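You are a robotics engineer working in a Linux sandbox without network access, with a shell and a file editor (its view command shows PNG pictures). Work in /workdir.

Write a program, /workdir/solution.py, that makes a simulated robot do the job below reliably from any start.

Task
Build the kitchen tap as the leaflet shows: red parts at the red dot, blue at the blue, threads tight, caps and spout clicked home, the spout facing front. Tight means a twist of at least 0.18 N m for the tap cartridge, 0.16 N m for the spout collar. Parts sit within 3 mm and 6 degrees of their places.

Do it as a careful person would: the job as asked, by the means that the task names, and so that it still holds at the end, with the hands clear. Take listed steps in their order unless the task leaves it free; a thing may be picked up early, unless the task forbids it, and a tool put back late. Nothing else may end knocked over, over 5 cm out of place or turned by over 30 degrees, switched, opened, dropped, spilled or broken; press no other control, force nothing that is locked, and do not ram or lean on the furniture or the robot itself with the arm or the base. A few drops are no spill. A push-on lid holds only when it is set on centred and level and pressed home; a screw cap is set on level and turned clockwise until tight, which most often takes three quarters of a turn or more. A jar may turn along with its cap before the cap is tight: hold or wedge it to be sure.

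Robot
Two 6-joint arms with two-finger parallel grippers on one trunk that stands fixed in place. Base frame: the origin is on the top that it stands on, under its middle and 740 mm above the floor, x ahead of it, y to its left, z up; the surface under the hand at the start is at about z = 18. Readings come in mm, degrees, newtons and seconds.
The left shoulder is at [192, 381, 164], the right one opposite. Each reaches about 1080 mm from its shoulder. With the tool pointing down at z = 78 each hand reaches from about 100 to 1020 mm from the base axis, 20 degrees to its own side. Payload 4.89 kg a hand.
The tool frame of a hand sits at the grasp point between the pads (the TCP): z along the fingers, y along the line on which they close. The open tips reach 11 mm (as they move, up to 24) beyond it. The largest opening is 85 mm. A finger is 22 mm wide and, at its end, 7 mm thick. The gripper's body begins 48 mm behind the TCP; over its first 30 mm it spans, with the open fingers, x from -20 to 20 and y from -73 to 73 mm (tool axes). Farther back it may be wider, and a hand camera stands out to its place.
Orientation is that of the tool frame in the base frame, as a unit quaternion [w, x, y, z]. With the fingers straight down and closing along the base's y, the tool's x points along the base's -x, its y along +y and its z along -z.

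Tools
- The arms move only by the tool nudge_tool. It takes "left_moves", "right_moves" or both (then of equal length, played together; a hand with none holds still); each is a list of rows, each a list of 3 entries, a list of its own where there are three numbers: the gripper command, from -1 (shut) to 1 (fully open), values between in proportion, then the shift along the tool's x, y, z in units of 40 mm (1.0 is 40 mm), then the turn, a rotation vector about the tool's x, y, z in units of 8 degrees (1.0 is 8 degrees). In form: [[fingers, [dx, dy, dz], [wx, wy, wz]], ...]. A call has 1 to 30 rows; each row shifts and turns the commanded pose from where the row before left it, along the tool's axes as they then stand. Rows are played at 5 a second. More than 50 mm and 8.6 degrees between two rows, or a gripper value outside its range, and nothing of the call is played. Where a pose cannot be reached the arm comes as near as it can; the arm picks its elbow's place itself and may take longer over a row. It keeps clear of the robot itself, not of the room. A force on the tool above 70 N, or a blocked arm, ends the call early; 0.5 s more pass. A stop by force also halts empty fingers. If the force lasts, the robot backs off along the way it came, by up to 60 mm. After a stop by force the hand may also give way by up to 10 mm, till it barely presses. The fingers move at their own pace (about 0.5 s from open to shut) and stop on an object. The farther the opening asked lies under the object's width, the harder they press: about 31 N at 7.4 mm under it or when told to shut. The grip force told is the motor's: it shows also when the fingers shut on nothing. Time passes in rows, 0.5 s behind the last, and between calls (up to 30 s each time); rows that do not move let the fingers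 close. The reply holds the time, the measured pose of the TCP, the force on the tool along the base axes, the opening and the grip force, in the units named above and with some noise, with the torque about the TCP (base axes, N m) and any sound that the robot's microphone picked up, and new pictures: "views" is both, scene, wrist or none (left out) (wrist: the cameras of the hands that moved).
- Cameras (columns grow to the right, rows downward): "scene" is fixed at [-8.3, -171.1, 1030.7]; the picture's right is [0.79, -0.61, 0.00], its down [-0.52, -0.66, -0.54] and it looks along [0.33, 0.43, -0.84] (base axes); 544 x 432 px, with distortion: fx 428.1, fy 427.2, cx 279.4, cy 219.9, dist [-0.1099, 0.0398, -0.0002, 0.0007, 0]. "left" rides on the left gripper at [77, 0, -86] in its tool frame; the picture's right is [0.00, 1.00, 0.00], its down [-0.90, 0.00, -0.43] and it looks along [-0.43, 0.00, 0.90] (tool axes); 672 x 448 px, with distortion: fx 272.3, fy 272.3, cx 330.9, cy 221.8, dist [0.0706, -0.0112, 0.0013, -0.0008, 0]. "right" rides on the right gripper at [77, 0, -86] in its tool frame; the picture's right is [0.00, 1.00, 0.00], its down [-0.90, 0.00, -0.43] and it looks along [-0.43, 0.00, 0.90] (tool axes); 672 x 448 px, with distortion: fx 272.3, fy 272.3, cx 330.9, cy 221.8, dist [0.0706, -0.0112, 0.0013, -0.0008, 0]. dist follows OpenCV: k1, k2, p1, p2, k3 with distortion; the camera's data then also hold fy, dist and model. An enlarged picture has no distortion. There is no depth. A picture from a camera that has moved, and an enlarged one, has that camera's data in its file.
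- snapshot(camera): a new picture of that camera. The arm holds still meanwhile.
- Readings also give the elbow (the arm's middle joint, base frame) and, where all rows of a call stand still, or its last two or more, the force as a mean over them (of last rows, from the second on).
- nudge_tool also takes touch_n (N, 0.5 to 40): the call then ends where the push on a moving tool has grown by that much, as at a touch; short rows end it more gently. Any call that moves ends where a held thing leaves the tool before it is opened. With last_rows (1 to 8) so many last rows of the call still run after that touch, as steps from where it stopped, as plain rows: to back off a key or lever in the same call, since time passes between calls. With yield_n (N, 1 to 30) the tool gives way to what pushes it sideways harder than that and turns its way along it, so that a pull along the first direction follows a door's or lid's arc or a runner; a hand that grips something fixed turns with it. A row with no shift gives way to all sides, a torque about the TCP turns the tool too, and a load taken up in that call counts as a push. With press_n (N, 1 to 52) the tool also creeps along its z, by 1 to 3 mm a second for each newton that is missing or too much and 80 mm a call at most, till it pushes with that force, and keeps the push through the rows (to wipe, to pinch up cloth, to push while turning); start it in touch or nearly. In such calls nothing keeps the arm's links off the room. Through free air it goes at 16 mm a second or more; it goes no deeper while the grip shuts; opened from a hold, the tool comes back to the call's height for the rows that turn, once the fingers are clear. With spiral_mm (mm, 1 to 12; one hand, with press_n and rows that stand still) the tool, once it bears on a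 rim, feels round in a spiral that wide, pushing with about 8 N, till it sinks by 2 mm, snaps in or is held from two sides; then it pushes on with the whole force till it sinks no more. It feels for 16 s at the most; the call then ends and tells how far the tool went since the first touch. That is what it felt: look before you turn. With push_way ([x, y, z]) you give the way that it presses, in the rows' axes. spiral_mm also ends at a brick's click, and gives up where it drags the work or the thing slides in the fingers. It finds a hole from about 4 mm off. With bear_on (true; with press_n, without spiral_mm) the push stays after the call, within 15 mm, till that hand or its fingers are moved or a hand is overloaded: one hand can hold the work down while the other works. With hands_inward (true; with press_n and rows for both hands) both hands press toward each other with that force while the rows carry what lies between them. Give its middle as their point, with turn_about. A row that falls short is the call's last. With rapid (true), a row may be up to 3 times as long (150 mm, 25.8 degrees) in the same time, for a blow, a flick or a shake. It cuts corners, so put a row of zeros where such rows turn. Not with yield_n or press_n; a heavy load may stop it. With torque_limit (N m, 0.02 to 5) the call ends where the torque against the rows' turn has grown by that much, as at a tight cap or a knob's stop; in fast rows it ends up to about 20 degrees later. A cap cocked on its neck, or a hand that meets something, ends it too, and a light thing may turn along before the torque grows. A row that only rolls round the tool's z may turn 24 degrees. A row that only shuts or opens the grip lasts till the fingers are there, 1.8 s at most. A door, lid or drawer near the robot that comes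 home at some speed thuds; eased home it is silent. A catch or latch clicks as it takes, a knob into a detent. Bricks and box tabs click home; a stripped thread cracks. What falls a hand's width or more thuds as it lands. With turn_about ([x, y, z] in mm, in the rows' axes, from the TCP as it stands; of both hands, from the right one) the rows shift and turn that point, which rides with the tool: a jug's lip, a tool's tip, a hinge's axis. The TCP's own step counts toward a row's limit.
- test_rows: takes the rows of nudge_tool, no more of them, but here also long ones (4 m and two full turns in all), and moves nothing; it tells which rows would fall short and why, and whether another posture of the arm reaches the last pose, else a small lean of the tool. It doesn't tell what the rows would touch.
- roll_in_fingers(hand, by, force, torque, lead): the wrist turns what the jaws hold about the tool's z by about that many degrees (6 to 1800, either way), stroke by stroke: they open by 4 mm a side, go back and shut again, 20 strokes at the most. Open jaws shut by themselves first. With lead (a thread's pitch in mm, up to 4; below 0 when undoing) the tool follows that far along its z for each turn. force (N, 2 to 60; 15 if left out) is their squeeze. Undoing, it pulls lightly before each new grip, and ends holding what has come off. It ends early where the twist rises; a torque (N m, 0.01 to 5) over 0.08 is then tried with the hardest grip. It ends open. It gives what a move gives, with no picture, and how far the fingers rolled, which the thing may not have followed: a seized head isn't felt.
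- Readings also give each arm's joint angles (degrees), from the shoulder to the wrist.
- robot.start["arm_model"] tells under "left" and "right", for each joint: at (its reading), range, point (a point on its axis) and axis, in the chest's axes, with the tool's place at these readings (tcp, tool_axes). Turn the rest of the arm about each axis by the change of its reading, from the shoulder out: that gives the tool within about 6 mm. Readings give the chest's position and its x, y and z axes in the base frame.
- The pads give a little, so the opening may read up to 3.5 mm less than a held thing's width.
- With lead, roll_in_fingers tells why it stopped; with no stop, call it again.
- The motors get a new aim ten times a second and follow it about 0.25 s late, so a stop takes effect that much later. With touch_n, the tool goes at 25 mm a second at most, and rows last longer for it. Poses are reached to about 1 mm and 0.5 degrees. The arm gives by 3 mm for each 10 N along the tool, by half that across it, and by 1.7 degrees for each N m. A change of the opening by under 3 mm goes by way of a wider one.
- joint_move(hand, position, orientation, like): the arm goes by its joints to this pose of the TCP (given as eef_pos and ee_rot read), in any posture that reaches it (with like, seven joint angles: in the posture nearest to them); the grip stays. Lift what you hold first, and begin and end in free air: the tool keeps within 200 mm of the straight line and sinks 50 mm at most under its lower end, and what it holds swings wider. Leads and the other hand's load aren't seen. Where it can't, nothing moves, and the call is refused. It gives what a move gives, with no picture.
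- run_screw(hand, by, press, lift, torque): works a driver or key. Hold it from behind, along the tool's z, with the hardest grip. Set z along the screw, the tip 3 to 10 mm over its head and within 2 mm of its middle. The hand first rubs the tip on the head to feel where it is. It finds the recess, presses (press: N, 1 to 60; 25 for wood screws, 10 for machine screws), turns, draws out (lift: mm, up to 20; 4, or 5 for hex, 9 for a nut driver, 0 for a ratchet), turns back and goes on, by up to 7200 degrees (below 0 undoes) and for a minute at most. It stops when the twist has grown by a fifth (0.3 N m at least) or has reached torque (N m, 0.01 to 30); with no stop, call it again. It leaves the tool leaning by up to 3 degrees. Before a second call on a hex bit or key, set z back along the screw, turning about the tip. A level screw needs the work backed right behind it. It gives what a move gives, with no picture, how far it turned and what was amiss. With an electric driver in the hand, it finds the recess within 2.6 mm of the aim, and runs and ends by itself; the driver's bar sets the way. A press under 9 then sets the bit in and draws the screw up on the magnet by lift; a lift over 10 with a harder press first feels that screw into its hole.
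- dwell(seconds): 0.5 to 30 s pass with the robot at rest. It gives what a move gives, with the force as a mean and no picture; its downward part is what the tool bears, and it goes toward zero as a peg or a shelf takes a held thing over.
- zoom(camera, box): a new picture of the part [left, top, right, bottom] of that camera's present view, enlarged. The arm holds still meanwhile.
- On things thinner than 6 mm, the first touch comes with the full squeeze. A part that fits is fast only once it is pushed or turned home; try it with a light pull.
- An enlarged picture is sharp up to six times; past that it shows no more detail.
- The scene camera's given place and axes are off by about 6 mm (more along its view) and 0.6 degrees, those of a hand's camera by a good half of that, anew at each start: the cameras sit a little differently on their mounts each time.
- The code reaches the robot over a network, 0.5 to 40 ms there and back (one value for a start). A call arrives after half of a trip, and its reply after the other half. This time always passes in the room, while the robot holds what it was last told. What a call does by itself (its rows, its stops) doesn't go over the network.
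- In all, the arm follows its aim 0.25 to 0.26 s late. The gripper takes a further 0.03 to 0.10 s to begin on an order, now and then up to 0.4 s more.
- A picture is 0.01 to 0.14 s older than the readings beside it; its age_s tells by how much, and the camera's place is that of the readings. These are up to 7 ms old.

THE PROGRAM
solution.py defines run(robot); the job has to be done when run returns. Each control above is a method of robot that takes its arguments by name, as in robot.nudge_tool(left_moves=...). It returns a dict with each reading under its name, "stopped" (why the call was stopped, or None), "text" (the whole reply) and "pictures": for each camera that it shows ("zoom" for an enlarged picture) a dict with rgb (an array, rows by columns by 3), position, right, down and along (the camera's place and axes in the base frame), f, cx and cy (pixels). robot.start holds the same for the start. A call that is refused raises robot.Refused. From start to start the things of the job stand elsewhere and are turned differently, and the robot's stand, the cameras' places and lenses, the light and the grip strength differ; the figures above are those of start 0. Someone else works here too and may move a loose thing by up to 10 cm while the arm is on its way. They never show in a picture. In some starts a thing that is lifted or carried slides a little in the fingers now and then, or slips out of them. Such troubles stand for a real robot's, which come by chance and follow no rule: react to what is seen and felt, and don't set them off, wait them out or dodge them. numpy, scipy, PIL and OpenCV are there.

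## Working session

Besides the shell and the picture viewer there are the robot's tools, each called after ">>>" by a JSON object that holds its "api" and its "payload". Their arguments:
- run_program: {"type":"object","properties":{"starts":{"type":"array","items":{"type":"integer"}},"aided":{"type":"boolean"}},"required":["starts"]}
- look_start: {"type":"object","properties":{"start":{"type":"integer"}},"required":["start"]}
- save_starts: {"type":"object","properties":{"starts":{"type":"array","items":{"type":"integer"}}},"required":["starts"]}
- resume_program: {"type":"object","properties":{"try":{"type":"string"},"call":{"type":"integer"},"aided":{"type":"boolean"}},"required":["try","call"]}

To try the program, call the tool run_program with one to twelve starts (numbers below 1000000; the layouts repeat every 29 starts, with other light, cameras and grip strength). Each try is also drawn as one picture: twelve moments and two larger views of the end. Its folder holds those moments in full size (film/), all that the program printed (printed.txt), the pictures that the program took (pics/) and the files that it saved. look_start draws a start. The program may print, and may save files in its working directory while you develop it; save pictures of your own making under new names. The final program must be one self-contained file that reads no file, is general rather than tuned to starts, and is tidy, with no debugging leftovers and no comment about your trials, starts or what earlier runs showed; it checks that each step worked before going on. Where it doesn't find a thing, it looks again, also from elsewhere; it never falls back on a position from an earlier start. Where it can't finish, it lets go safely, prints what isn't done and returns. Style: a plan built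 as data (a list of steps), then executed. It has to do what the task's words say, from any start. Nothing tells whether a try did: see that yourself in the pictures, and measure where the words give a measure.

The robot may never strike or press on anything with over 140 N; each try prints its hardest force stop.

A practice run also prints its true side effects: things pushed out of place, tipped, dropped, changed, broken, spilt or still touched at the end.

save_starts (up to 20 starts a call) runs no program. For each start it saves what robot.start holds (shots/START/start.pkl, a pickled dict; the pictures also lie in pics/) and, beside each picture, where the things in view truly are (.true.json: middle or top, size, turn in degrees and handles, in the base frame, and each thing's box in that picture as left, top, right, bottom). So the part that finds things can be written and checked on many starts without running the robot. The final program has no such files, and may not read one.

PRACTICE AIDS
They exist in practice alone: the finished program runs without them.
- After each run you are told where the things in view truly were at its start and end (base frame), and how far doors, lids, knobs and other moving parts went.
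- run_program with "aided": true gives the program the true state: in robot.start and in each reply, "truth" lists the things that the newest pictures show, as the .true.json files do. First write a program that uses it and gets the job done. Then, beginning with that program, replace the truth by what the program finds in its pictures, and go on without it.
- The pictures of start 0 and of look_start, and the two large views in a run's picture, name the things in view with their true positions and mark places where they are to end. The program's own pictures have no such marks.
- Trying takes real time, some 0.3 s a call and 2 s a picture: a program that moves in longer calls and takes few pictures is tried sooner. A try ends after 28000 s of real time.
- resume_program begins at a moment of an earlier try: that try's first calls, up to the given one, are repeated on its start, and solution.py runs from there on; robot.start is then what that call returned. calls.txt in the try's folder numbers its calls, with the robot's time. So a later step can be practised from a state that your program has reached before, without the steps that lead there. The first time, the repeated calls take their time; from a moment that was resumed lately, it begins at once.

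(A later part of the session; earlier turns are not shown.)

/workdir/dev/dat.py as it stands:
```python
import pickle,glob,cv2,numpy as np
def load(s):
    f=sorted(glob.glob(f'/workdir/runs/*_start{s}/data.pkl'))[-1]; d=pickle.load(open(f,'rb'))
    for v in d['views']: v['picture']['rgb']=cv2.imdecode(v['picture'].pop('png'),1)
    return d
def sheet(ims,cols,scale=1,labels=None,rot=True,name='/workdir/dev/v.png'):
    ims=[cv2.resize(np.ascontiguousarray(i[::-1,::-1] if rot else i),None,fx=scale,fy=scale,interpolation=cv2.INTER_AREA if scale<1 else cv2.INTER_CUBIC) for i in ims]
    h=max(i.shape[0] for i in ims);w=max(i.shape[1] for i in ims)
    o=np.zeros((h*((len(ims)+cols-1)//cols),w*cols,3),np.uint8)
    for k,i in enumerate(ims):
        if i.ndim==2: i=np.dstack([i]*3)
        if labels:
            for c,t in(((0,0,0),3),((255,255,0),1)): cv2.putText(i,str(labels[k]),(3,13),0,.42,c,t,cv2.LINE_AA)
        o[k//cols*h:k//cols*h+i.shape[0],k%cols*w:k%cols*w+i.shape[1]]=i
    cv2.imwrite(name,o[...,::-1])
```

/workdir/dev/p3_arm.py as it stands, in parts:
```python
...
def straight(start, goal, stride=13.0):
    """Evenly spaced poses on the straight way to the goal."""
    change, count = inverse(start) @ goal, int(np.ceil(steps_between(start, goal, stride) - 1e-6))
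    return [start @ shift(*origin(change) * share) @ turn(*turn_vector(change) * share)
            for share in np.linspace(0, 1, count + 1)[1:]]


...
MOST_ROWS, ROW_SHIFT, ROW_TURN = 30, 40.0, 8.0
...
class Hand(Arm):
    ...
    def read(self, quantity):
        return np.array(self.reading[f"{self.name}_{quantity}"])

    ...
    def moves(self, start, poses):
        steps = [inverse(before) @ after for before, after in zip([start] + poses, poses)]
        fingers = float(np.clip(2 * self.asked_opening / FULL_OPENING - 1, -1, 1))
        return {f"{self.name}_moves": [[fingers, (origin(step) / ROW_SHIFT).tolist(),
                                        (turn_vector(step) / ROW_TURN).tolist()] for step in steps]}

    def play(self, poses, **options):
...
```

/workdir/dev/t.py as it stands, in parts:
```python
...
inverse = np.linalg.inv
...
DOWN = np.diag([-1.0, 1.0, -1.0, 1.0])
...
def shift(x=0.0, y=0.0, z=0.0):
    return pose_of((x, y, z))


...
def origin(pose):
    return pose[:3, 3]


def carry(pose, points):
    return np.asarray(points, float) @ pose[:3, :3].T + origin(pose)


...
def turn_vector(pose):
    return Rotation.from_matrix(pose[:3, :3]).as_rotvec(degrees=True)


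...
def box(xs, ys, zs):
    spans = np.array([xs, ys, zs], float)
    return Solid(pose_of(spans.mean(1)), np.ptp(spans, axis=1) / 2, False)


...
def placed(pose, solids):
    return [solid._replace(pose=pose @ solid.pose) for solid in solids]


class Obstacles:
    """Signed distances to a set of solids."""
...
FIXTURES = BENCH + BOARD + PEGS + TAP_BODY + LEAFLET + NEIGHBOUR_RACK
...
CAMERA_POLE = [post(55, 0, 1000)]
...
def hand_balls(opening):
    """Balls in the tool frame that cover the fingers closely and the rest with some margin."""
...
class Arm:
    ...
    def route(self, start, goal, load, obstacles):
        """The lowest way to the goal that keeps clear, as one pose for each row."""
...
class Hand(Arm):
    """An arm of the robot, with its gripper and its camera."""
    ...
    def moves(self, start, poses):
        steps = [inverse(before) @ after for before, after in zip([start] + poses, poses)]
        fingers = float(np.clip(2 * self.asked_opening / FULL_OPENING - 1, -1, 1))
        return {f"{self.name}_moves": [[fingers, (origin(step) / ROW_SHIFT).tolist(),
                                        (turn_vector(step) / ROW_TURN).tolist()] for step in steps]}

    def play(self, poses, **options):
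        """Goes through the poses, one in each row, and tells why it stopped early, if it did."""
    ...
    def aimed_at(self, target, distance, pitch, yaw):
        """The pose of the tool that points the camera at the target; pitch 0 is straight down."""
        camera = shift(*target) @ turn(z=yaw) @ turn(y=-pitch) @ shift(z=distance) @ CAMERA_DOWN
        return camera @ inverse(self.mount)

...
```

>>> {"api": "run_program", "payload": {"starts": [2,3,5,8,10,11,13,20,23,26,28,6], "aided": true}}

```text
start 2: the program ran to its end; ended at 65 s after 114 calls; force stops 0; side effects: none; picture: runs/013_start2/film.png
truly, at the start (base frame, mm): fibre washer middle [233.0, 635.0, 37.0], turned -90.0 degrees; valve shroud middle [240.0, 479.0, 39.0], turned -47.0 degrees; cross handle middle [458.0, 594.0, 34.0], turned -177.0 degrees; fibre washer middle [233.0, 245.0, 37.0], turned -90.0 degrees; valve shroud middle [372.0, 291.0, 39.0], turned 93.0 degrees; cross handle middle [257.0, 396.0, 34.0], turned -68.0 degrees; tap cartridge middle [201.0, 758.0, 12.0], turned -166.0 degrees; index cap middle [315.0, 638.0, 34.0], turned -45.0 degrees; tap cartridge middle [174.0, 174.0, 38.0], turned 142.0 degrees; index cap middle [254.0, 319.0, 34.0], turned -83.0 degrees; spout collar middle [443.0, 469.0, 35.0], turned 147.0 degrees; tap spout middle [506.0, 189.0, 119.0], turned 50.0 degrees; leg tube middle [383.0, 105.0, 58.0], turned -90.0 degrees; leg tube middle [458.0, 105.0, 58.0], turned -90.0 degrees; leg tube middle [308.0, 105.0, 58.0], turned -90.0 degrees; leg socket middle [383.0, 25.0, 24.0], turned -90.0 degrees
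truly, at the end (base frame, mm): fibre washer middle [233.0, 635.0, 37.0], turned -90.0 degrees; valve shroud middle [240.0, 479.0, 39.0], turned -47.0 degrees; cross handle middle [458.0, 594.0, 34.0], turned -177.0 degrees; fibre washer middle [233.0, 245.0, 37.0], turned -90.0 degrees; cross handle middle [257.0, 396.0, 34.0], turned -68.0 degrees; tap cartridge middle [201.0, 758.0, 12.0], turned -166.0 degrees; index cap middle [315.0, 638.0, 34.0], turned -45.0 degrees; tap cartridge middle [174.0, 174.0, 38.0], turned 142.0 degrees; spout collar middle [443.0, 469.0, 35.0], turned 147.0 degrees; tap spout middle [506.0, 189.0, 119.0], turned 50.0 degrees; leg tube middle [233.0, 105.0, 58.0], turned -90.0 degrees; leg tube middle [308.0, 105.0, 58.0], turned -90.0 degrees; leg socket middle [233.0, 25.0, 24.0], turned -90.0 degrees; leg socket middle [308.0, 25.0, 24.0], turned -90.0 degrees; leg tube middle [383.0, 105.0, 58.0], turned -90.0 degrees; leg socket middle [383.0, 25.0, 24.0], turned -90.0 degrees
settle [-0.19  0.1  -0.05] [-0.  0.  0.]
no cal view 250 45 35 -inf
no cal view 250 45 -35 -inf
22 views 12 parts 65.3

start 3: the program ran to its end; ended at 58 s after 113 calls; force stops 0; side effects: none; picture: runs/013_start3/film.png
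truly, at the start (base frame, mm): fibre washer middle [233.0, 435.0, 37.0], turned -90.0 degrees; valve shroud middle [371.0, 414.0, 39.0], turned -79.0 degrees; cross handle middle [458.0, 435.0, 34.0], turned -70.0 degrees; fibre washer middle [233.0, 45.0, 37.0], turned -90.0 degrees; valve shroud middle [378.0, 60.0, 39.0], turned -115.0 degrees; cross handle middle [228.0, 220.0, 35.0], turned -82.0 degrees; tap cartridge middle [136.0, 262.0, 38.0], turned -48.0 degrees; index cap middle [261.0, 407.0, 34.0], turned 81.0 degrees; tap cartridge middle [202.0, -25.0, 38.0], turned -99.0 degrees; index cap middle [238.0, 91.0, 34.0], turned -85.0 degrees; spout collar middle [448.0, 315.0, 35.0], turned -138.0 degrees; tap spout middle [506.0, -11.0, 119.0], turned 50.0 degrees; orange t-shirt middle [171.0, 755.0, 19.0], its own corners (two of the hem, then the upper outer ends) [[242.0, 801.0, 2.0], [261.0, 790.0, 2.0], [208.0, 705.0, 1.0], [234.0, 707.0, 2.0]], the middle of its top edge [75.0, 744.0, 21.0], 23% lying open; leg tube middle [383.0, -95.0, 58.0], turned -90.0 degrees; leg tube middle [458.0, -95.0, 58.0], turned -90.0 degrees; leg tube middle [308.0, -95.0, 58.0], turned -90.0 degrees
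truly, at the end (base frame, mm): fibre washer middle [233.0, 435.0, 37.0], turned -90.0 degrees; valve shroud middle [371.0, 414.0, 39.0], turned -79.0 degrees; cross handle middle [458.0, 435.0, 34.0], turned -70.0 degrees; fibre washer middle [233.0, 45.0, 37.0], turned -90.0 degrees; valve shroud middle [378.0, 60.0, 39.0], turned -115.0 degrees; cross handle middle [228.0, 220.0, 35.0], turned -82.0 degrees; tap cartridge middle [136.0, 262.0, 38.0], turned -48.0 degrees; index cap middle [261.0, 407.0, 34.0], turned 81.0 degrees; tap cartridge middle [202.0, -25.0, 38.0], turned -99.0 degrees; index cap middle [238.0, 91.0, 34.0], turned -85.0 degrees; spout collar middle [448.0, 315.0, 35.0], turned -138.0 degrees; tap spout middle [506.0, -11.0, 119.0], turned 50.0 degrees; leg tube middle [458.0, -95.0, 58.0], turned -90.0 degrees; leg tube middle [383.0, -95.0, 58.0], turned -90.0 degrees; leg tube middle [308.0, -95.0, 58.0], turned -90.0 degrees; leg socket middle [458.0, -175.0, 24.0], turned -90.0 degrees
settle [-0.12  0.1   0.07] [ 0. -0. -0.]
trouble the arm did not get there cross handle [228. 220.  35.]
21 views 12 parts 58.0

start 5: the program ran to its end; ended at 55 s after 114 calls; force stops 0; side effects: none; picture: runs/013_start5/film.png
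truly, at the start (base frame, mm): fibre washer middle [233.0, 435.0, 37.0], turned -90.0 degrees; valve shroud middle [300.0, 422.0, 39.0], turned -121.0 degrees; cross handle middle [458.0, 435.0, 34.0], turned -70.0 degrees; fibre washer middle [233.0, 45.0, 37.0], turned -90.0 degrees; valve shroud middle [424.0, 327.0, 39.0], turned 73.0 degrees; cross handle middle [340.0, 60.0, 34.0], turned -56.0 degrees; tap cartridge middle [371.0, 499.0, 38.0], turned -115.0 degrees; index cap middle [256.0, 336.0, 34.0], turned -119.0 degrees; tap cartridge middle [162.0, 218.0, 38.0], turned 167.0 degrees; index cap middle [236.0, 124.0, 37.0], turned 91.0 degrees; spout collar middle [447.0, 120.0, 35.0], turned -36.0 degrees; tap spout middle [506.0, -11.0, 119.0], turned 50.0 degrees; leg tube middle [383.0, -95.0, 58.0], turned -90.0 degrees; leg tube middle [458.0, -95.0, 58.0], turned -90.0 degrees; leg tube middle [308.0, -95.0, 58.0], turned -90.0 degrees; tap leaflet middle [629.0, 274.0, 133.0], turned -89.0 degrees
truly, at the end (base frame, mm): fibre washer middle [233.0, 435.0, 37.0], turned -90.0 degrees; valve shroud middle [300.0, 422.0, 39.0], turned -121.0 degrees; cross handle middle [458.0, 435.0, 34.0], turned -70.0 degrees; fibre washer middle [233.0, 45.0, 37.0], turned -90.0 degrees; valve shroud middle [424.0, 327.0, 39.0], turned 73.0 degrees; cross handle middle [340.0, 60.0, 34.0], turned -56.0 degrees; tap cartridge middle [371.0, 499.0, 38.0], turned -115.0 degrees; index cap middle [256.0, 336.0, 34.0], turned -119.0 degrees; tap cartridge middle [162.0, 218.0, 38.0], turned 167.0 degrees; spout collar middle [447.0, 120.0, 35.0], turned -36.0 degrees; tap spout middle [506.0, -11.0, 119.0], turned 50.0 degrees; leg tube middle [458.0,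 -95.0, 58.0], turned -90.0 degrees; leg tube middle [383.0, -95.0, 58.0], turned -90.0 degrees; battery pack middle [864.0, -15.0, 318.0], turned 60.0 degrees; leg tube middle [308.0, -95.0, 58.0], turned -90.0 degrees; leg socket middle [458.0, -175.0, 24.0], turned -90.0 degrees
settle [ 0.03  0.   -0.1 ] [0. 0. 0.]
22 views 12 parts 55.1

start 8: the program crashed; ended at 14 s after 5 calls; force stops 0; side effects: none; picture: runs/013_start8/film.png
truly, at the start (base frame, mm): fibre washer middle [233.0, 635.0, 37.0], turned -90.0 degrees; valve shroud middle [244.0, 409.0, 42.0], turned -115.0 degrees; cross handle middle [445.0, 627.0, 34.0], turned -83.0 degrees; fibre washer middle [233.0, 245.0, 37.0], turned -90.0 degrees; valve shroud middle [457.0, 338.0, 39.0], turned -119.0 degrees; cross handle middle [238.0, 530.0, 34.0], turned 84.0 degrees; tap cartridge middle [183.0, 684.0, 38.0], turned -3.0 degrees; index cap middle [230.0, 593.0, 34.0], turned -90.0 degrees; tap cartridge middle [182.0, 337.0, 38.0], turned 85.0 degrees; index cap middle [278.0, 279.0, 34.0], turned 14.0 degrees; spout collar middle [439.0, 416.0, 35.0], turned -43.0 degrees; tap spout middle [506.0, 189.0, 119.0], turned 50.0 degrees; leg tube middle [383.0, 105.0, 58.0], turned -90.0 degrees; leg tube middle [308.0, 105.0, 58.0], turned -90.0 degrees; leg tube middle [458.0, 105.0, 58.0], turned -90.0 degrees; leg tube middle [233.0, 105.0, 58.0], turned -90.0 degrees
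truly, at the end (base frame, mm): fibre washer middle [233.0, 635.0, 37.0], turned -90.0 degrees; valve shroud middle [244.0, 409.0, 42.0], turned -115.0 degrees; cross handle middle [445.0, 627.0, 34.0], turned -83.0 degrees; fibre washer middle [233.0, 245.0, 37.0], turned -90.0 degrees; valve shroud middle [457.0, 338.0, 39.0], turned -119.0 degrees; cross handle middle [238.0, 530.0, 34.0], turned 84.0 degrees; tap cartridge middle [183.0, 684.0, 38.0], turned -3.0 degrees; index cap middle [230.0, 593.0, 34.0], turned -90.0 degrees; tap cartridge middle [182.0, 337.0, 38.0], turned 85.0 degrees; index cap middle [278.0, 279.0, 34.0], turned 14.0 degrees; spout collar middle [439.0, 416.0, 35.0], turned -43.0 degrees; tap spout middle [506.0, 189.0, 119.0], turned 50.0 degrees; tap leaflet middle [631.0, 469.0, 133.0], turned -90.0 degrees; leg tube middle [383.0, 105.0, 58.0], turned -90.0 degrees; leg tube middle [308.0, 105.0, 58.0], turned -90.0 degrees; leg tube middle [458.0, 105.0, 58.0], turned -90.0 degrees
settle [-0.1   0.1  -0.03] [ 0.  0. -0.]
Traceback (most recent call last):
  File "solution.py", line 33, in run
    go(L,g,O); look('cal',carry(tap,[(-65,112,56),(-65,-112,56),(-15,112,56),(-15,-112,56),(25,0,110)]))
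    ~~^^^^^^^
  File "solution.py", line 20, in go
    def go(H,goal,O): H.follow(H.route(H.pose,goal,hand_balls(85),O))
                      ~~~~~~~~^^^^^^^^^^^^^^^^^^^^^^^^^^^^^^^^^^^^^^^
  File "/workdir/dev/t.py", line 564, in follow
    raise Trouble(stopped or "the arm did not get there")
t.Trouble: the arm did not get there

During handling of the above exception, another exception occurred:

Traceback (most recent call last):
  File "solution.py", line 71, in run
    print(len(views),'views',len(parts),'parts',L.reading['clock'])
                                 ^^^^^
UnboundLocalError: cannot access local variable 'parts' where it is not associated with a value

start 10: the program crashed; ended at 29 s after 14 calls; force stops 0; side effects: none; picture: runs/013_start10/film.png
truly, at the start (base frame, mm): fibre washer middle [233.0, 635.0, 37.0], turned -90.0 degrees; valve shroud middle [461.0, 395.0, 39.0], turned 158.0 degrees; cross handle middle [446.0, 641.0, 37.0], turned -83.0 degrees; fibre washer middle [233.0, 245.0, 37.0], turned -90.0 degrees; valve shroud middle [454.0, 329.0, 39.0], turned 21.0 degrees; cross handle middle [233.0, 395.0, 34.0], turned -45.0 degrees; tap cartridge middle [241.0, 762.0, 12.0], turned 170.0 degrees; index cap middle [250.0, 545.0, 34.0], turned 25.0 degrees; tap cartridge middle [155.0, 210.0, 38.0], turned -26.0 degrees; index cap middle [326.0, 248.0, 34.0], turned -169.0 degrees; spout collar middle [246.0, 485.0, 35.0], turned -87.0 degrees; tap spout middle [506.0, 189.0, 119.0], turned 50.0 degrees; orange t-shirt middle [171.0, 955.0, 19.0], its own corners (two of the hem, then the upper outer ends) [[242.0, 1001.0, 2.0], [261.0, 990.0, 2.0], [208.0, 905.0, 1.0], [234.0, 907.0, 2.0]],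 the middle of its top edge [75.0, 944.0, 21.0], 23% lying open; leg tube middle [383.0, 105.0, 58.0], turned -90.0 degrees; leg tube middle [458.0, 105.0, 58.0], turned -90.0 degrees; leg tube middle [308.0, 105.0, 58.0], turned -90.0 degrees
truly, at the end (base frame, mm): fibre washer middle [233.0, 635.0, 37.0], turned -90.0 degrees; valve shroud middle [461.0, 395.0, 39.0], turned 158.0 degrees; cross handle middle [446.0, 641.0, 37.0], turned -83.0 degrees; fibre washer middle [233.0, 245.0, 37.0], turned -90.0 degrees; valve shroud middle [454.0, 329.0, 39.0], turned 21.0 degrees; cross handle middle [233.0, 395.0, 34.0], turned -45.0 degrees; tap cartridge middle [241.0, 762.0, 12.0], turned 170.0 degrees; index cap middle [250.0, 545.0, 34.0], turned 25.0 degrees; tap cartridge middle [155.0, 210.0, 38.0], turned -26.0 degrees; index cap middle [326.0, 248.0, 34.0], turned -169.0 degrees; spout collar middle [246.0, 485.0, 35.0], turned -87.0 degrees; tap spout middle [506.0, 189.0, 119.0], turned 50.0 degrees
settle [-0.1   0.1  -0.03] [-0.  0.  0.]
no cal view 250 45 35 -inf
no cal view 250 45 -35 -inf
Traceback (most recent call last):
  File "solution.py", line 35, in run
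    go(L,L.aimed_at(carry(tap,(30,side*190,26)),545,12,0),O)
    ~~^^^^^^^^^^^^^^^^^^^^^^^^^^^^^^^^^^^^^^^^^^^^^^^^^^^^^^
  File "solution.py", line 20, in go
    def go(H,goal,O): H.follow(H.route(H.pose,goal,hand_balls(85),O))
                      ~~~~~~~~^^^^^^^^^^^^^^^^^^^^^^^^^^^^^^^^^^^^^^^
  File "/workdir/dev/t.py", line 564, in follow
    raise Trouble(stopped or "the arm did not get there")
t.Trouble: the arm did not get there

During handling of the above exception, another exception occurred:

Traceback (most recent call last):
  File "solution.py", line 71, in run
    print(len(views),'views',len(parts),'parts',L.reading['clock'])
                                 ^^^^^
UnboundLocalError: cannot access local variable 'parts' where it is not associated with a value

start 11: the program ran to its end; ended at 62 s after 118 calls; force stops 0; side effects: none; picture: runs/013_start11/film.png
truly, at the start (base frame, mm): fibre washer middle [233.0, 435.0, 37.0], turned -90.0 degrees; valve shroud middle [472.0, 332.0, 39.0], turned 173.0 degrees; cross handle middle [377.0, 424.0, 34.0], turned -33.0 degrees; fibre washer middle [233.0, 45.0, 37.0], turned -90.0 degrees; valve shroud middle [433.0, 224.0, 39.0], turned 135.0 degrees; cross handle middle [385.0, 55.0, 34.0], turned 94.0 degrees; tap cartridge middle [270.0, 561.0, 12.0], turned -176.0 degrees; index cap middle [249.0, 400.0, 34.0], turned 31.0 degrees; tap cartridge middle [156.0, 222.0, 38.0], turned 176.0 degrees; index cap middle [234.0, 187.0, 38.0], turned -72.0 degrees; spout collar middle [251.0, 267.0, 35.0], turned -88.0 degrees; tap spout middle [506.0, -11.0, 119.0], turned 50.0 degrees; leg tube middle [383.0, -95.0, 58.0], turned -90.0 degrees; leg tube middle [458.0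, -95.0, 58.0], turned -90.0 degrees; leg tube middle [308.0, -95.0, 58.0], turned -90.0 degrees; orange t-shirt middle [170.0, 755.0, 19.0], its own corners (two of the hem, then the upper outer ends) [[242.0, 801.0, 2.0], [261.0, 790.0, 2.0], [208.0, 705.0, 1.0], [234.0, 707.0, 2.0]], the middle of its top edge [75.0, 744.0, 21.0], 23% lying open
truly, at the end (base frame, mm): fibre washer middle [233.0, 435.0, 37.0], turned -90.0 degrees; valve shroud middle [472.0, 332.0, 39.0], turned 173.0 degrees; cross handle middle [377.0, 424.0, 34.0], turned -33.0 degrees; fibre washer middle [233.0, 45.0, 37.0], turned -90.0 degrees; valve shroud middle [433.0, 224.0, 39.0], turned 135.0 degrees; cross handle middle [385.0, 55.0, 34.0], turned 94.0 degrees; tap cartridge middle [270.0, 561.0, 12.0], turned -176.0 degrees; index cap middle [249.0, 400.0, 34.0], turned 31.0 degrees; tap cartridge middle [156.0, 222.0, 38.0], turned 176.0 degrees; index cap middle [234.0, 187.0, 38.0], turned -72.0 degrees; spout collar middle [251.0, 267.0, 35.0], turned -88.0 degrees; tap spout middle [506.0, -11.0, 119.0], turned 50.0 degrees; leg tube middle [458.0, -95.0, 58.0], turned -90.0 degrees; leg tube middle [383.0, -95.0, 58.0], turned -90.0 degrees; battery pack middle [864.0, -15.0, 318.0], turned 60.0 degrees; leg tube middle [308.0, -95.0, 58.0], turned -90.0 degrees
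settle [-0.22 -0.    0.04] [0.11 0.   0.02]
24 views 12 parts 62.3

start 13: the program crashed; ended at 14 s after 5 calls; force stops 0; side effects: none; picture: runs/013_start13/film.png
truly, at the start (base frame, mm): fibre washer middle [233.0, 635.0, 37.0], turned -90.0 degrees; valve shroud middle [449.0, 482.0, 39.0], turned 31.0 degrees; cross handle middle [444.0, 582.0, 34.0], turned -54.0 degrees; fibre washer middle [233.0, 245.0, 37.0], turned -90.0 degrees; valve shroud middle [443.0, 352.0, 39.0], turned -151.0 degrees; cross handle middle [218.0, 387.0, 34.0], turned -42.0 degrees; tap cartridge middle [208.0, 698.0, 38.0], turned -39.0 degrees; index cap middle [241.0, 583.0, 34.0], turned -102.0 degrees; tap cartridge middle [176.0, 521.0, 38.0], turned 18.0 degrees; index cap middle [229.0, 302.0, 38.0], turned -55.0 degrees; spout collar middle [242.0, 496.0, 35.0], turned -98.0 degrees; tap spout middle [506.0, 189.0, 119.0], turned 50.0 degrees; leg tube middle [458.0, 105.0, 58.0], turned -90.0 degrees; leg tube middle [383.0, 105.0, 58.0], turned -90.0 degrees; leg socket middle [458.0, 25.0, 24.0], turned -90.0 degrees; leg tube middle [308.0, 105.0, 58.0], turned -90.0 degrees
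truly, at the end (base frame, mm): fibre washer middle [233.0, 635.0, 37.0], turned -90.0 degrees; valve shroud middle [449.0, 482.0, 39.0], turned 31.0 degrees; cross handle middle [444.0, 582.0, 34.0], turned -54.0 degrees; fibre washer middle [233.0, 245.0, 37.0], turned -90.0 degrees; valve shroud middle [443.0, 352.0, 39.0], turned -151.0 degrees; cross handle middle [218.0, 387.0, 34.0], turned -42.0 degrees; tap cartridge middle [208.0, 698.0, 38.0], turned -39.0 degrees; index cap middle [241.0, 583.0, 34.0], turned -102.0 degrees; tap cartridge middle [176.0, 521.0, 38.0], turned 18.0 degrees; index cap middle [229.0, 302.0, 38.0], turned -55.0 degrees; spout collar middle [242.0, 496.0, 35.0], turned -98.0 degrees; tap spout middle [506.0, 189.0, 119.0], turned 50.0 degrees; tap leaflet middle [612.0, 465.0, 133.0], turned -90.0 degrees; leg tube middle [308.0, 105.0, 58.0], turned -90.0 degrees; leg tube middle [383.0, 105.0, 58.0], turned -90.0 degrees; leg tube middle [233.0, 105.0, 58.0], turned -90.0 degrees
settle [-0.12  0.1   0.07] [-0.  0.  0.]
Traceback (most recent call last):
  File "solution.py", line 33, in run
    go(L,g,O); look('cal',carry(tap,[(-65,112,56),(-65,-112,56),(-15,112,56),(-15,-112,56),(25,0,110)]))
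    ~~^^^^^^^
  File "solution.py", line 20, in go
    def go(H,goal,O): H.follow(H.route(H.pose,goal,hand_balls(85),O))
                      ~~~~~~~~^^^^^^^^^^^^^^^^^^^^^^^^^^^^^^^^^^^^^^^
  File "/workdir/dev/t.py", line 564, in follow
    raise Trouble(stopped or "the arm did not get there")
t.Trouble: the arm did not get there

During handling of the above exception, another exception occurred:

Traceback (most recent call last):
  File "solution.py", line 71, in run
    print(len(views),'views',len(parts),'parts',L.reading['clock'])
                                 ^^^^^
UnboundLocalError: cannot access local variable 'parts' where it is not associated with a value

start 20: the program crashed; ended at 12 s after 5 calls; force stops 0; side effects: none; picture: runs/013_start20/film.png
truly, at the start (base frame, mm): fibre washer middle [233.0, 385.0, 37.0], turned -90.0 degrees; valve shroud middle [439.0, 267.0, 39.0], turned 72.0 degrees; cross handle middle [431.0, 151.0, 34.0], turned -42.0 degrees; fibre washer middle [233.0, -5.0, 37.0], turned -90.0 degrees; valve shroud middle [438.0, 75.0, 39.0], turned -1.0 degrees; cross handle middle [237.0, 128.0, 34.0], turned -65.0 degrees; tap cartridge middle [322.0, 468.0, 38.0], turned 5.0 degrees; index cap middle [247.0, 307.0, 34.0], turned 135.0 degrees; tap cartridge middle [362.0, -95.0, 18.0], turned 173.0 degrees; index cap middle [237.0, 30.0, 34.0], turned -167.0 degrees; spout collar middle [369.0, 379.0, 35.0], turned -107.0 degrees; tap spout middle [506.0, -61.0, 119.0], turned 50.0 degrees; tap leaflet middle [612.0, 215.0, 133.0], turned -90.0 degrees; leg tube middle [458.0, -145.0, 58.0], turned -90.0 degrees; leg tube middle [383.0, -145.0, 58.0], turned -90.0 degrees; leg tube middle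 [308.0, -145.0, 58.0], turned -90.0 degrees
truly, at the end (base frame, mm): fibre washer middle [233.0, 385.0, 37.0], turned -90.0 degrees; valve shroud middle [439.0, 267.0, 39.0], turned 72.0 degrees; cross handle middle [431.0, 151.0, 34.0], turned -42.0 degrees; fibre washer middle [233.0, -5.0, 37.0], turned -90.0 degrees; valve shroud middle [438.0, 75.0, 39.0], turned -1.0 degrees; cross handle middle [237.0, 128.0, 34.0], turned -65.0 degrees; tap cartridge middle [322.0, 468.0, 38.0], turned 5.0 degrees; index cap middle [247.0, 307.0, 34.0], turned 135.0 degrees; tap cartridge middle [362.0, -95.0, 18.0], turned 173.0 degrees; index cap middle [237.0, 30.0, 34.0], turned -167.0 degrees; spout collar middle [369.0, 379.0, 35.0], turned -107.0 degrees; tap spout middle [506.0, -61.0, 119.0], turned 50.0 degrees; tap leaflet middle [612.0, 215.0, 133.0], turned -90.0 degrees; leg tube middle [308.0, -145.0, 58.0], turned -90.0 degrees; leg tube middle [383.0, -145.0, 58.0], turned -90.0 degrees; leg tube middle [233.0, -145.0, 58.0], turned -90.0 degrees
settle [0. 0. 0.] [-0.  0.  0.]
Traceback (most recent call last):
  File "solution.py", line 33, in run
    go(L,g,O); look('cal',carry(tap,[(-65,112,56),(-65,-112,56),(-15,112,56),(-15,-112,56),(25,0,110)]))
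    ~~^^^^^^^
  File "solution.py", line 20, in go
    def go(H,goal,O): H.follow(H.route(H.pose,goal,hand_balls(85),O))
                      ~~~~~~~~^^^^^^^^^^^^^^^^^^^^^^^^^^^^^^^^^^^^^^^
  File "/workdir/dev/t.py", line 564, in follow
    raise Trouble(stopped or "the arm did not get there")
t.Trouble: the arm did not get there

During handling of the above exception, another exception occurred:

Traceback (most recent call last):
  File "solution.py", line 71, in run
    print(len(views),'views',len(parts),'parts',L.reading['clock'])
                                 ^^^^^
UnboundLocalError: cannot access local variable 'parts' where it is not associated with a value

start 23: the program ran to its end; ended at 71 s after 126 calls; force stops 0; side effects: none; picture: runs/013_start23/film.png
truly, at the start (base frame, mm): fibre washer middle [233.0, 435.0, 37.0], turned -90.0 degrees; valve shroud middle [368.0, 395.0, 39.0], turned 26.0 degrees; cross handle middle [459.0, 404.0, 34.0], turned -68.0 degrees; fibre washer middle [233.0, 45.0, 37.0], turned -90.0 degrees; valve shroud middle [449.0, 224.0, 39.0], turned 39.0 degrees; cross handle middle [220.0, 191.0, 37.0], turned 99.0 degrees; tap cartridge middle [301.0, 562.0, 12.0], turned 160.0 degrees; index cap middle [269.0, 386.0, 34.0], turned -99.0 degrees; tap cartridge middle [348.0, -15.0, 38.0], turned 18.0 degrees; index cap middle [257.0, 93.0, 34.0], turned -78.0 degrees; spout collar middle [242.0, 306.0, 35.0], turned 8.0 degrees; tap spout middle [506.0, -11.0, 119.0], turned 50.0 degrees; leg tube middle [383.0, -95.0, 58.0], turned -90.0 degrees; orange t-shirt middle [171.0, 755.0, 19.0], its own corners (two of the hem, then the upper outer ends) [[242.0, 801.0, 2.0], [261.0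, 790.0, 2.0], [208.0, 705.0, 1.0], [234.0, 707.0, 2.0]], the middle of its top edge [75.0, 744.0, 21.0], 23% lying open; leg tube middle [458.0, -95.0, 58.0], turned -90.0 degrees; leg tube middle [308.0, -95.0, 58.0], turned -90.0 degrees
truly, at the end (base frame, mm): fibre washer middle [233.0, 435.0, 37.0], turned -90.0 degrees; valve shroud middle [368.0, 395.0, 39.0], turned 26.0 degrees; cross handle middle [459.0, 404.0, 34.0], turned -68.0 degrees; fibre washer middle [233.0, 45.0, 37.0], turned -90.0 degrees; valve shroud middle [449.0, 224.0, 39.0], turned 39.0 degrees; cross handle middle [220.0, 191.0, 37.0], turned 99.0 degrees; tap cartridge middle [301.0, 562.0, 12.0], turned 160.0 degrees; index cap middle [269.0, 386.0, 34.0], turned -99.0 degrees; tap cartridge middle [348.0, -15.0, 38.0], turned 18.0 degrees; index cap middle [257.0, 93.0, 34.0], turned -78.0 degrees; spout collar middle [242.0, 306.0, 35.0], turned 8.0 degrees; tap spout middle [506.0, -11.0, 119.0], turned 50.0 degrees; leg tube middle [458.0, -95.0, 58.0], turned -90.0 degrees; leg tube middle [383.0, -95.0, 58.0], turned -90.0 degrees; battery pack middle [864.0, -15.0, 318.0], turned 60.0 degrees; leg tube middle [308.0, -95.0, 58.0], turned -90.0 degrees
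settle [-0.12  0.    0.07] [-0. -0. -0.]
28 views 12 parts 70.6

start 26: the program ran to its end; ended at 63 s after 114 calls; force stops 0; side effects: none; picture: runs/013_start26/film.png
truly, at the start (base frame, mm): fibre washer middle [233.0, 435.0, 37.0], turned -90.0 degrees; valve shroud middle [445.0, 351.0, 39.0], turned 40.0 degrees; cross handle middle [403.0, 444.0, 34.0], turned -154.0 degrees; fibre washer middle [233.0, 45.0, 37.0], turned -90.0 degrees; valve shroud middle [373.0, 55.0, 39.0], turned -45.0 degrees; cross handle middle [233.0, 195.0, 34.0], turned -45.0 degrees; tap cartridge middle [176.0, 282.0, 38.0], turned -143.0 degrees; index cap middle [244.0, 294.0, 34.0], turned -65.0 degrees; tap cartridge middle [323.0, -50.0, 18.0], turned 141.0 degrees; index cap middle [291.0, 83.0, 34.0], turned -92.0 degrees; spout collar middle [463.0, 150.0, 35.0], turned 71.0 degrees; tap spout middle [506.0, -11.0, 119.0], turned 50.0 degrees; leg tube middle [383.0, -95.0, 58.0], turned -90.0 degrees; leg tube middle [309.0, -95.0, 58.0], turned -103.0 degrees; leg tube middle [458.0, -95.0, 58.0], turned -90.0 degrees; leg tube middle [233.0, -95.0, 58.0], turned -90.0 degrees
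truly, at the end (base frame, mm): fibre washer middle [233.0, 435.0, 37.0], turned -90.0 degrees; valve shroud middle [445.0, 351.0, 39.0], turned 40.0 degrees; cross handle middle [403.0, 444.0, 34.0], turned -154.0 degrees; fibre washer middle [233.0, 45.0, 37.0], turned -90.0 degrees; valve shroud middle [373.0, 55.0, 39.0], turned -45.0 degrees; cross handle middle [233.0, 195.0, 34.0], turned -45.0 degrees; tap cartridge middle [176.0, 282.0, 38.0], turned -143.0 degrees; index cap middle [244.0, 294.0, 34.0], turned -65.0 degrees; tap cartridge middle [323.0, -50.0, 18.0], turned 141.0 degrees; spout collar middle [463.0, 150.0, 35.0], turned 71.0 degrees; tap spout middle [506.0, -11.0, 119.0], turned 50.0 degrees; leg tube middle [309.0, -95.0, 58.0], turned -103.0 degrees; leg tube middle [383.0, -95.0, 58.0], turned -90.0 degrees; leg tube middle [233.0, -95.0, 58.0], turned -90.0 degrees; leg socket middle [308.0, -175.0, 24.0], turned -90.0 degrees; leg tube middle [458.0, -95.0, 58.0], turned -90.0 degrees
settle [-0.12  0.1   0.07] [-0. -0.  0.]
22 views 12 parts 63.0

start 28: the program ran to its end; ended at 74 s after 123 calls; force stops 0; side effects: none; picture: runs/013_start28/film.png
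truly, at the start (base frame, mm): fibre washer middle [233.0, 635.0, 37.0], turned -90.0 degrees; valve shroud middle [364.0, 638.0, 39.0], turned -101.0 degrees; cross handle middle [458.0, 635.0, 34.0], turned -70.0 degrees; fibre washer middle [233.0, 245.0, 37.0], turned -90.0 degrees; valve shroud middle [442.0, 358.0, 39.0], turned -97.0 degrees; cross handle middle [223.0, 457.0, 34.0], turned -52.0 degrees; tap cartridge middle [156.0, 692.0, 38.0], turned 117.0 degrees; index cap middle [255.0, 568.0, 34.0], turned 52.0 degrees; tap cartridge middle [334.0, 143.0, 20.0], turned 58.0 degrees; index cap middle [245.0, 360.0, 34.0], turned 27.0 degrees; spout collar middle [390.0, 261.0, 35.0], turned 69.0 degrees; tap spout middle [506.0, 189.0, 119.0], turned 50.0 degrees; leg tube middle [383.0, 105.0, 58.0], turned -90.0 degrees; leg tube middle [458.0, 105.0, 58.0], turned -90.0 degrees; leg tube middle [308.0, 105.0, 58.0], turned -90.0 degrees; leg socket middle [383.0, 25.0, 24.0], turned -90.0 degrees
truly, at the end (base frame, mm): fibre washer middle [233.0, 635.0, 37.0], turned -90.0 degrees; valve shroud middle [364.0, 638.0, 39.0], turned -101.0 degrees; cross handle middle [458.0, 635.0, 34.0], turned -70.0 degrees; fibre washer middle [233.0, 245.0, 37.0], turned -90.0 degrees; valve shroud middle [442.0, 358.0, 39.0], turned -97.0 degrees; cross handle middle [223.0, 457.0, 34.0], turned -52.0 degrees; tap cartridge middle [156.0, 692.0, 38.0], turned 117.0 degrees; index cap middle [255.0, 568.0, 34.0], turned 52.0 degrees; tap cartridge middle [334.0, 143.0, 20.0], turned 58.0 degrees; index cap middle [245.0, 360.0, 34.0], turned 27.0 degrees; spout collar middle [390.0, 261.0, 35.0], turned 69.0 degrees; tap spout middle [506.0, 189.0,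 119.0], turned 50.0 degrees; leg tube middle [383.0, 105.0, 58.0], turned -90.0 degrees; leg tube middle [308.0, 105.0, 58.0], turned -90.0 degrees; leg tube middle [458.0, 105.0, 58.0], turned -90.0 degrees; leg tube middle [233.0, 105.0, 58.0], turned -90.0 degrees
settle [-0.19  0.1  -0.05] [-0. -0. -0.]
no cal view 250 45 35 -inf
no cal view 250 45 -35 -inf
trouble the arm did not get there valve shroud [442. 358.  39.]
no view tap cartridge [334. 143.  20.]
26 views 12 parts 73.5

start 6: the program ran to its end; ended at 55 s after 110 calls; force stops 0; side effects: none; picture: runs/013_start6/film.png
truly, at the start (base frame, mm): fibre washer middle [233.0, 435.0, 37.0], turned -90.0 degrees; valve shroud middle [451.0, 244.0, 39.0], turned 14.0 degrees; cross handle middle [387.0, 430.0, 34.0], turned -147.0 degrees; fibre washer middle [233.0, 45.0, 37.0], turned -90.0 degrees; valve shroud middle [323.0, 52.0, 39.0], turned -42.0 degrees; cross handle middle [233.0, 195.0, 34.0], turned -45.0 degrees; index cap middle [253.0, 469.0, 34.0], turned 50.0 degrees; tap cartridge middle [174.0, 345.0, 38.0], turned 151.0 degrees; index cap middle [264.0, 110.0, 34.0], turned -88.0 degrees; spout collar middle [270.0, 332.0, 35.0], turned 96.0 degrees; tap spout middle [506.0, -11.0, 119.0], turned 50.0 degrees; tap leaflet middle [612.0, 265.0, 133.0], turned -90.0 degrees; leg tube middle [383.0, -95.0, 58.0], turned -90.0 degrees; leg tube middle [308.0, -95.0, 58.0], turned -90.0 degrees; leg tube middle [458.0, -95.0, 58.0], turned -90.0 degrees; leg tube middle [233.0, -95.0, 58.0], turned -90.0 degrees
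truly, at the end (base frame, mm): fibre washer middle [233.0, 435.0, 37.0], turned -90.0 degrees; valve shroud middle [451.0, 244.0, 39.0], turned 14.0 degrees; cross handle middle [387.0, 430.0, 34.0], turned -147.0 degrees; fibre washer middle [233.0, 45.0, 37.0], turned -90.0 degrees; valve shroud middle [323.0, 52.0, 39.0], turned -42.0 degrees; cross handle middle [233.0, 195.0, 34.0], turned -45.0 degrees; tap cartridge middle [136.0, 176.0, 38.0], turned -12.0 degrees; index cap middle [253.0, 469.0, 34.0], turned 50.0 degrees; tap cartridge middle [174.0, 345.0, 38.0], turned 151.0 degrees; index cap middle [264.0, 110.0, 34.0], turned -88.0 degrees; spout collar middle [270.0, 332.0, 35.0], turned 96.0 degrees; tap spout middle [506.0, -11.0, 119.0], turned 50.0 degrees; leg tube middle [458.0, -95.0, 58.0], turned -90.0 degrees; leg tube middle [383.0, -95.0, 58.0], turned -90.0 degrees; battery pack middle [864.0, -15.0, 318.0], turned 60.0 degrees; leg tube middle [308.0, -95.0, 58.0], turned -90.0 degrees
settle [-0.1  -0.   -0.03] [-0.  0. -0.]
20 views 12 parts 55.4
```

```bash
cd /workdir; ls -l --time-style=full-iso runs/*/data.pkl | cut -c40-
```

```text
2-22 14:46:54.683035969 +0000 runs/012_start1/data.pkl
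2-22 14:46:51.510420731 +0000 runs/012_start7/data.pkl
2-22 14:53:28.534403770 +0000 runs/013_start10/data.pkl
2-22 14:55:25.886398757 +0000 runs/013_start11/data.pkl
2-22 14:53:50.973275365 +0000 runs/013_start13/data.pkl
2-22 14:56:20.642396417 +0000 runs/013_start2/data.pkl
2-22 14:52:43.423655867 +0000 runs/013_start20/data.pkl
2-22 14:57:40.122393022 +0000 runs/013_start23/data.pkl
2-22 14:57:10.430394290 +0000 runs/013_start26/data.pkl
2-22 14:56:43.618395436 +0000 runs/013_start28/data.pkl
2-22 14:57:07.431058216 +0000 runs/013_start3/data.pkl
2-22 14:57:02.402394633 +0000 runs/013_start5/data.pkl
2-22 14:56:04.028072260 +0000 runs/013_start6/data.pkl
2-22 14:52:59.003424065 +0000 runs/013_start8/data.pkl
```

```bash
cd /workdir
cat > solution.py <<'E'
import sys; sys.path.insert(0,'/workdir/dev')
import t; from t import *
def run(robot):
    L,R=Hand('left',robot),Hand('right',robot)
    def go(H,goal,O):
        w=H.route(H.pose,goal,hand_balls(85),O); tx=robot.test_rows(**H.moves(H.pose,w[:30]))['text']
        H.play(w); e=inverse(goal)@H.pose
        print(len(w),(origin(H.pose)-origin(goal)).round(1),turn_vector(e).round(1),H.joints,tx[:150],[l for l in H.reading['text'].split('\n') if not l.startswith(('left_','right_','chest','clock'))])
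    O=Obstacles([box((-2000,2000),(-2000,2000),(0,270))]+CAMERA_POLE)
    go(R,shift(380,-430,420)@DOWN,O)
    go(L,L.aimed_at((380,320,26),580,10,0),O)
    tap=shift(348,440 if robot.start['left_eef_pos'][1]>800 else 190)
    O=Obstacles(placed(tap,FIXTURES))
    go(L,L.aimed_at(carry(tap,(-30,0,56)),240,0,0),O)
    go(L,L.aimed_at(carry(tap,(-30,0,56)),240,0,0),O)
E
```

```text
(no output)
```

>>> {"api": "run_program", "payload": {"starts": [8,20], "aided": true}}

```text
start 8: the program ran to its end; ended at 14 s after 8 calls; force stops 0; side effects: none; picture: runs/014_start8/film.png
truly, at the start (base frame, mm): fibre washer middle [233.0, 635.0, 37.0], turned -90.0 degrees; valve shroud middle [244.0, 409.0, 42.0], turned -115.0 degrees; cross handle middle [445.0, 627.0, 34.0], turned -83.0 degrees; fibre washer middle [233.0, 245.0, 37.0], turned -90.0 degrees; valve shroud middle [457.0, 338.0, 39.0], turned -119.0 degrees; cross handle middle [238.0, 530.0, 34.0], turned 84.0 degrees; tap cartridge middle [183.0, 684.0, 38.0], turned -3.0 degrees; index cap middle [230.0, 593.0, 34.0], turned -90.0 degrees; tap cartridge middle [182.0, 337.0, 38.0], turned 85.0 degrees; index cap middle [278.0, 279.0, 34.0], turned 14.0 degrees; spout collar middle [439.0, 416.0, 35.0], turned -43.0 degrees; tap spout middle [506.0, 189.0, 119.0], turned 50.0 degrees; leg tube middle [383.0, 105.0, 58.0], turned -90.0 degrees; leg tube middle [308.0, 105.0, 58.0], turned -90.0 degrees; leg tube middle [458.0, 105.0, 58.0], turned -90.0 degrees; leg tube middle [233.0, 105.0, 58.0], turned -90.0 degrees
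truly, at the end (base frame, mm): fibre washer middle [233.0, 635.0, 37.0], turned -90.0 degrees; valve shroud middle [244.0, 409.0, 42.0], turned -115.0 degrees; cross handle middle [445.0, 627.0, 34.0], turned -83.0 degrees; fibre washer middle [233.0, 245.0, 37.0], turned -90.0 degrees; valve shroud middle [457.0, 338.0, 39.0], turned -119.0 degrees; cross handle middle [238.0, 530.0, 34.0], turned 84.0 degrees; tap cartridge middle [183.0, 684.0, 38.0], turned -3.0 degrees; index cap middle [230.0, 593.0, 34.0], turned -90.0 degrees; index cap middle [278.0, 279.0, 34.0], turned 14.0 degrees; spout collar middle [439.0, 416.0, 35.0], turned -43.0 degrees; tap spout middle [506.0, 189.0, 119.0], turned 50.0 degrees; tap leaflet middle [631.0, 469.0, 133.0], turned -90.0 degrees; leg tube middle [383.0, 105.0, 58.0], turned -90.0 degrees; leg tube middle [308.0, 105.0, 58.0], turned -90.0 degrees; leg tube middle [458.0, 105.0, 58.0], turned -90.0 degrees; leg tube middle [233.0, 105.0, 58.0], turned -90.0 degrees
21 [ 0.4 -1.  -0.2] [0. 0. 0.] [-26.7 -25.6  98.6  73.   90.  -26.7] every row is in reach ["right joints allow a turn about the tool's z of: [200.0, -140.0]"]
22 [ 2.1  0.5 -0. ] [-0.1 -0.2 -0. ] [ -5.9 -16.4  79.   47.4  91.7  -5.7] every row is in reach ["left joints allow a turn about the tool's z of: [170.0, -180.0]"]
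12 [-4.3 -0.3  1. ] [ 0.1  0.2 -0.2] [-23.  -12.4 122.6  86.3  99.7 -20.7] every row is in reach ["left joints allow a turn about the tool's z of: [150.0, -190.0]"]
3 [ 0.2  0.1 -1.1] [-0.2  0.2  0.3] [-22.6 -11.6 122.3  86.8  99.8 -20.9] every row is in reach ["left joints allow a turn about the tool's z of: [150.0, -190.0]"]

start 20: the program ran to its end; ended at 12 s after 8 calls; force stops 0; side effects: none; picture: runs/014_start20/film.png
truly, at the start (base frame, mm): fibre washer middle [233.0, 385.0, 37.0], turned -90.0 degrees; valve shroud middle [439.0, 267.0, 39.0], turned 72.0 degrees; cross handle middle [431.0, 151.0, 34.0], turned -42.0 degrees; fibre washer middle [233.0, -5.0, 37.0], turned -90.0 degrees; valve shroud middle [438.0, 75.0, 39.0], turned -1.0 degrees; cross handle middle [237.0, 128.0, 34.0], turned -65.0 degrees; tap cartridge middle [322.0, 468.0, 38.0], turned 5.0 degrees; index cap middle [247.0, 307.0, 34.0], turned 135.0 degrees; tap cartridge middle [362.0, -95.0, 18.0], turned 173.0 degrees; index cap middle [237.0, 30.0, 34.0], turned -167.0 degrees; spout collar middle [369.0, 379.0, 35.0], turned -107.0 degrees; tap spout middle [506.0, -61.0, 119.0], turned 50.0 degrees; tap leaflet middle [612.0, 215.0, 133.0], turned -90.0 degrees; leg tube middle [458.0, -145.0, 58.0], turned -90.0 degrees; leg tube middle [383.0, -145.0, 58.0], turned -90.0 degrees; leg tube middle [308.0, -145.0, 58.0], turned -90.0 degrees
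truly, at the end (base frame, mm): fibre washer middle [233.0, 385.0, 37.0], turned -90.0 degrees; valve shroud middle [439.0, 267.0, 39.0], turned 72.0 degrees; cross handle middle [431.0, 151.0, 34.0], turned -42.0 degrees; fibre washer middle [233.0, -5.0, 37.0], turned -90.0 degrees; valve shroud middle [438.0, 75.0, 39.0], turned -1.0 degrees; cross handle middle [237.0, 128.0, 34.0], turned -65.0 degrees; tap cartridge middle [322.0, 468.0, 38.0], turned 5.0 degrees; index cap middle [247.0, 307.0, 34.0], turned 135.0 degrees; tap cartridge middle [362.0, -95.0, 18.0], turned 173.0 degrees; index cap middle [237.0, 30.0, 34.0], turned -167.0 degrees; spout collar middle [369.0, 379.0, 35.0], turned -107.0 degrees; tap spout middle [506.0, -61.0, 119.0], turned 50.0 degrees; tap leaflet middle [612.0, 215.0, 133.0], turned -90.0 degrees; leg tube middle [383.0, -145.0, 58.0], turned -90.0 degrees; leg tube middle [308.0, -145.0, 58.0], turned -90.0 degrees; leg tube middle [458.0, -145.0, 58.0], turned -90.0 degrees
22 [-0.8  1.   0.3] [0. 0. 0.] [-26.4 -25.8  98.6  72.8  90.  -26.4] every row is in reach ["right joints allow a turn about the tool's z of: [200.0, -140.0]"]
9 [0.7 0.8 0.4] [-0.  -0.  -0.3] [ -6.1 -16.5  78.9  46.9  91.5  -5.6] every row is in reach ["left joints allow a turn about the tool's z of: [170.0, -180.0]"]
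12 [-2.9 -3.   0.3] [0.2 0.  0.1] [ 13.6  -2.8 114.2  86.5  84.   12.2] every row is in reach ["left joints allow a turn about the tool's z of: [180.0, -160.0]"]
3 [ 0.3  0.5 -0.8] [0.2 0.  0.1] [ 13.1  -2.6 114.2  86.6  84.2  11.7] every row is in reach ["left joints allow a turn about the tool's z of: [180.0, -160.0]"]
```

```bash
cd /workdir; python3 - <<'E'
s=open('dev/p3_arm.py').read()
s=s.replace('''        return {f"{self.name}_moves": [[fingers, (origin(step) / ROW_SHIFT).tolist(),
                                        (turn_vector(step) / ROW_TURN).tolist()] for step in steps]}
''','''        rows = np.round([[origin(s) / ROW_SHIFT, turn_vector(s) / ROW_TURN] for s in steps], 6)
        return {f"{self.name}_moves": [[fingers, *row] for row in rows.tolist()]}
''')
open('dev/p3_arm.py','w').write(s)
E
cat dev/p1_base.py dev/p3_arm.py > dev/t.py
cat >> solution.py <<'E'
    def err(tag,g): print(tag,(origin(L.pose)-origin(g)).round(1),turn_vector(inverse(g)@L.pose).round(2))
    def jm(g):
        q=np.roll(Rotation.from_matrix(g[:3,:3]).as_quat(),1); c=L.reading['clock']
        L.reading=robot.joint_move(hand='left',position=origin(g).tolist(),orientation=q.tolist(),like=L.read('joint angles').tolist()); err(f"jm {L.reading['clock']-c:.1f}",g)
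        L.reading=robot.dwell(seconds=.5); err('dw',g)
    g=shift(350,300,330)@DOWN; jm(g)
    for k in range(3):
        g=g@shift(z=20); L.play(straight(g@shift(z=-20),g,5)); err('mv',g)
        L.play([L.pose]*2); err('still',g)
    jm(g)
E
```

```text
(no output)
```

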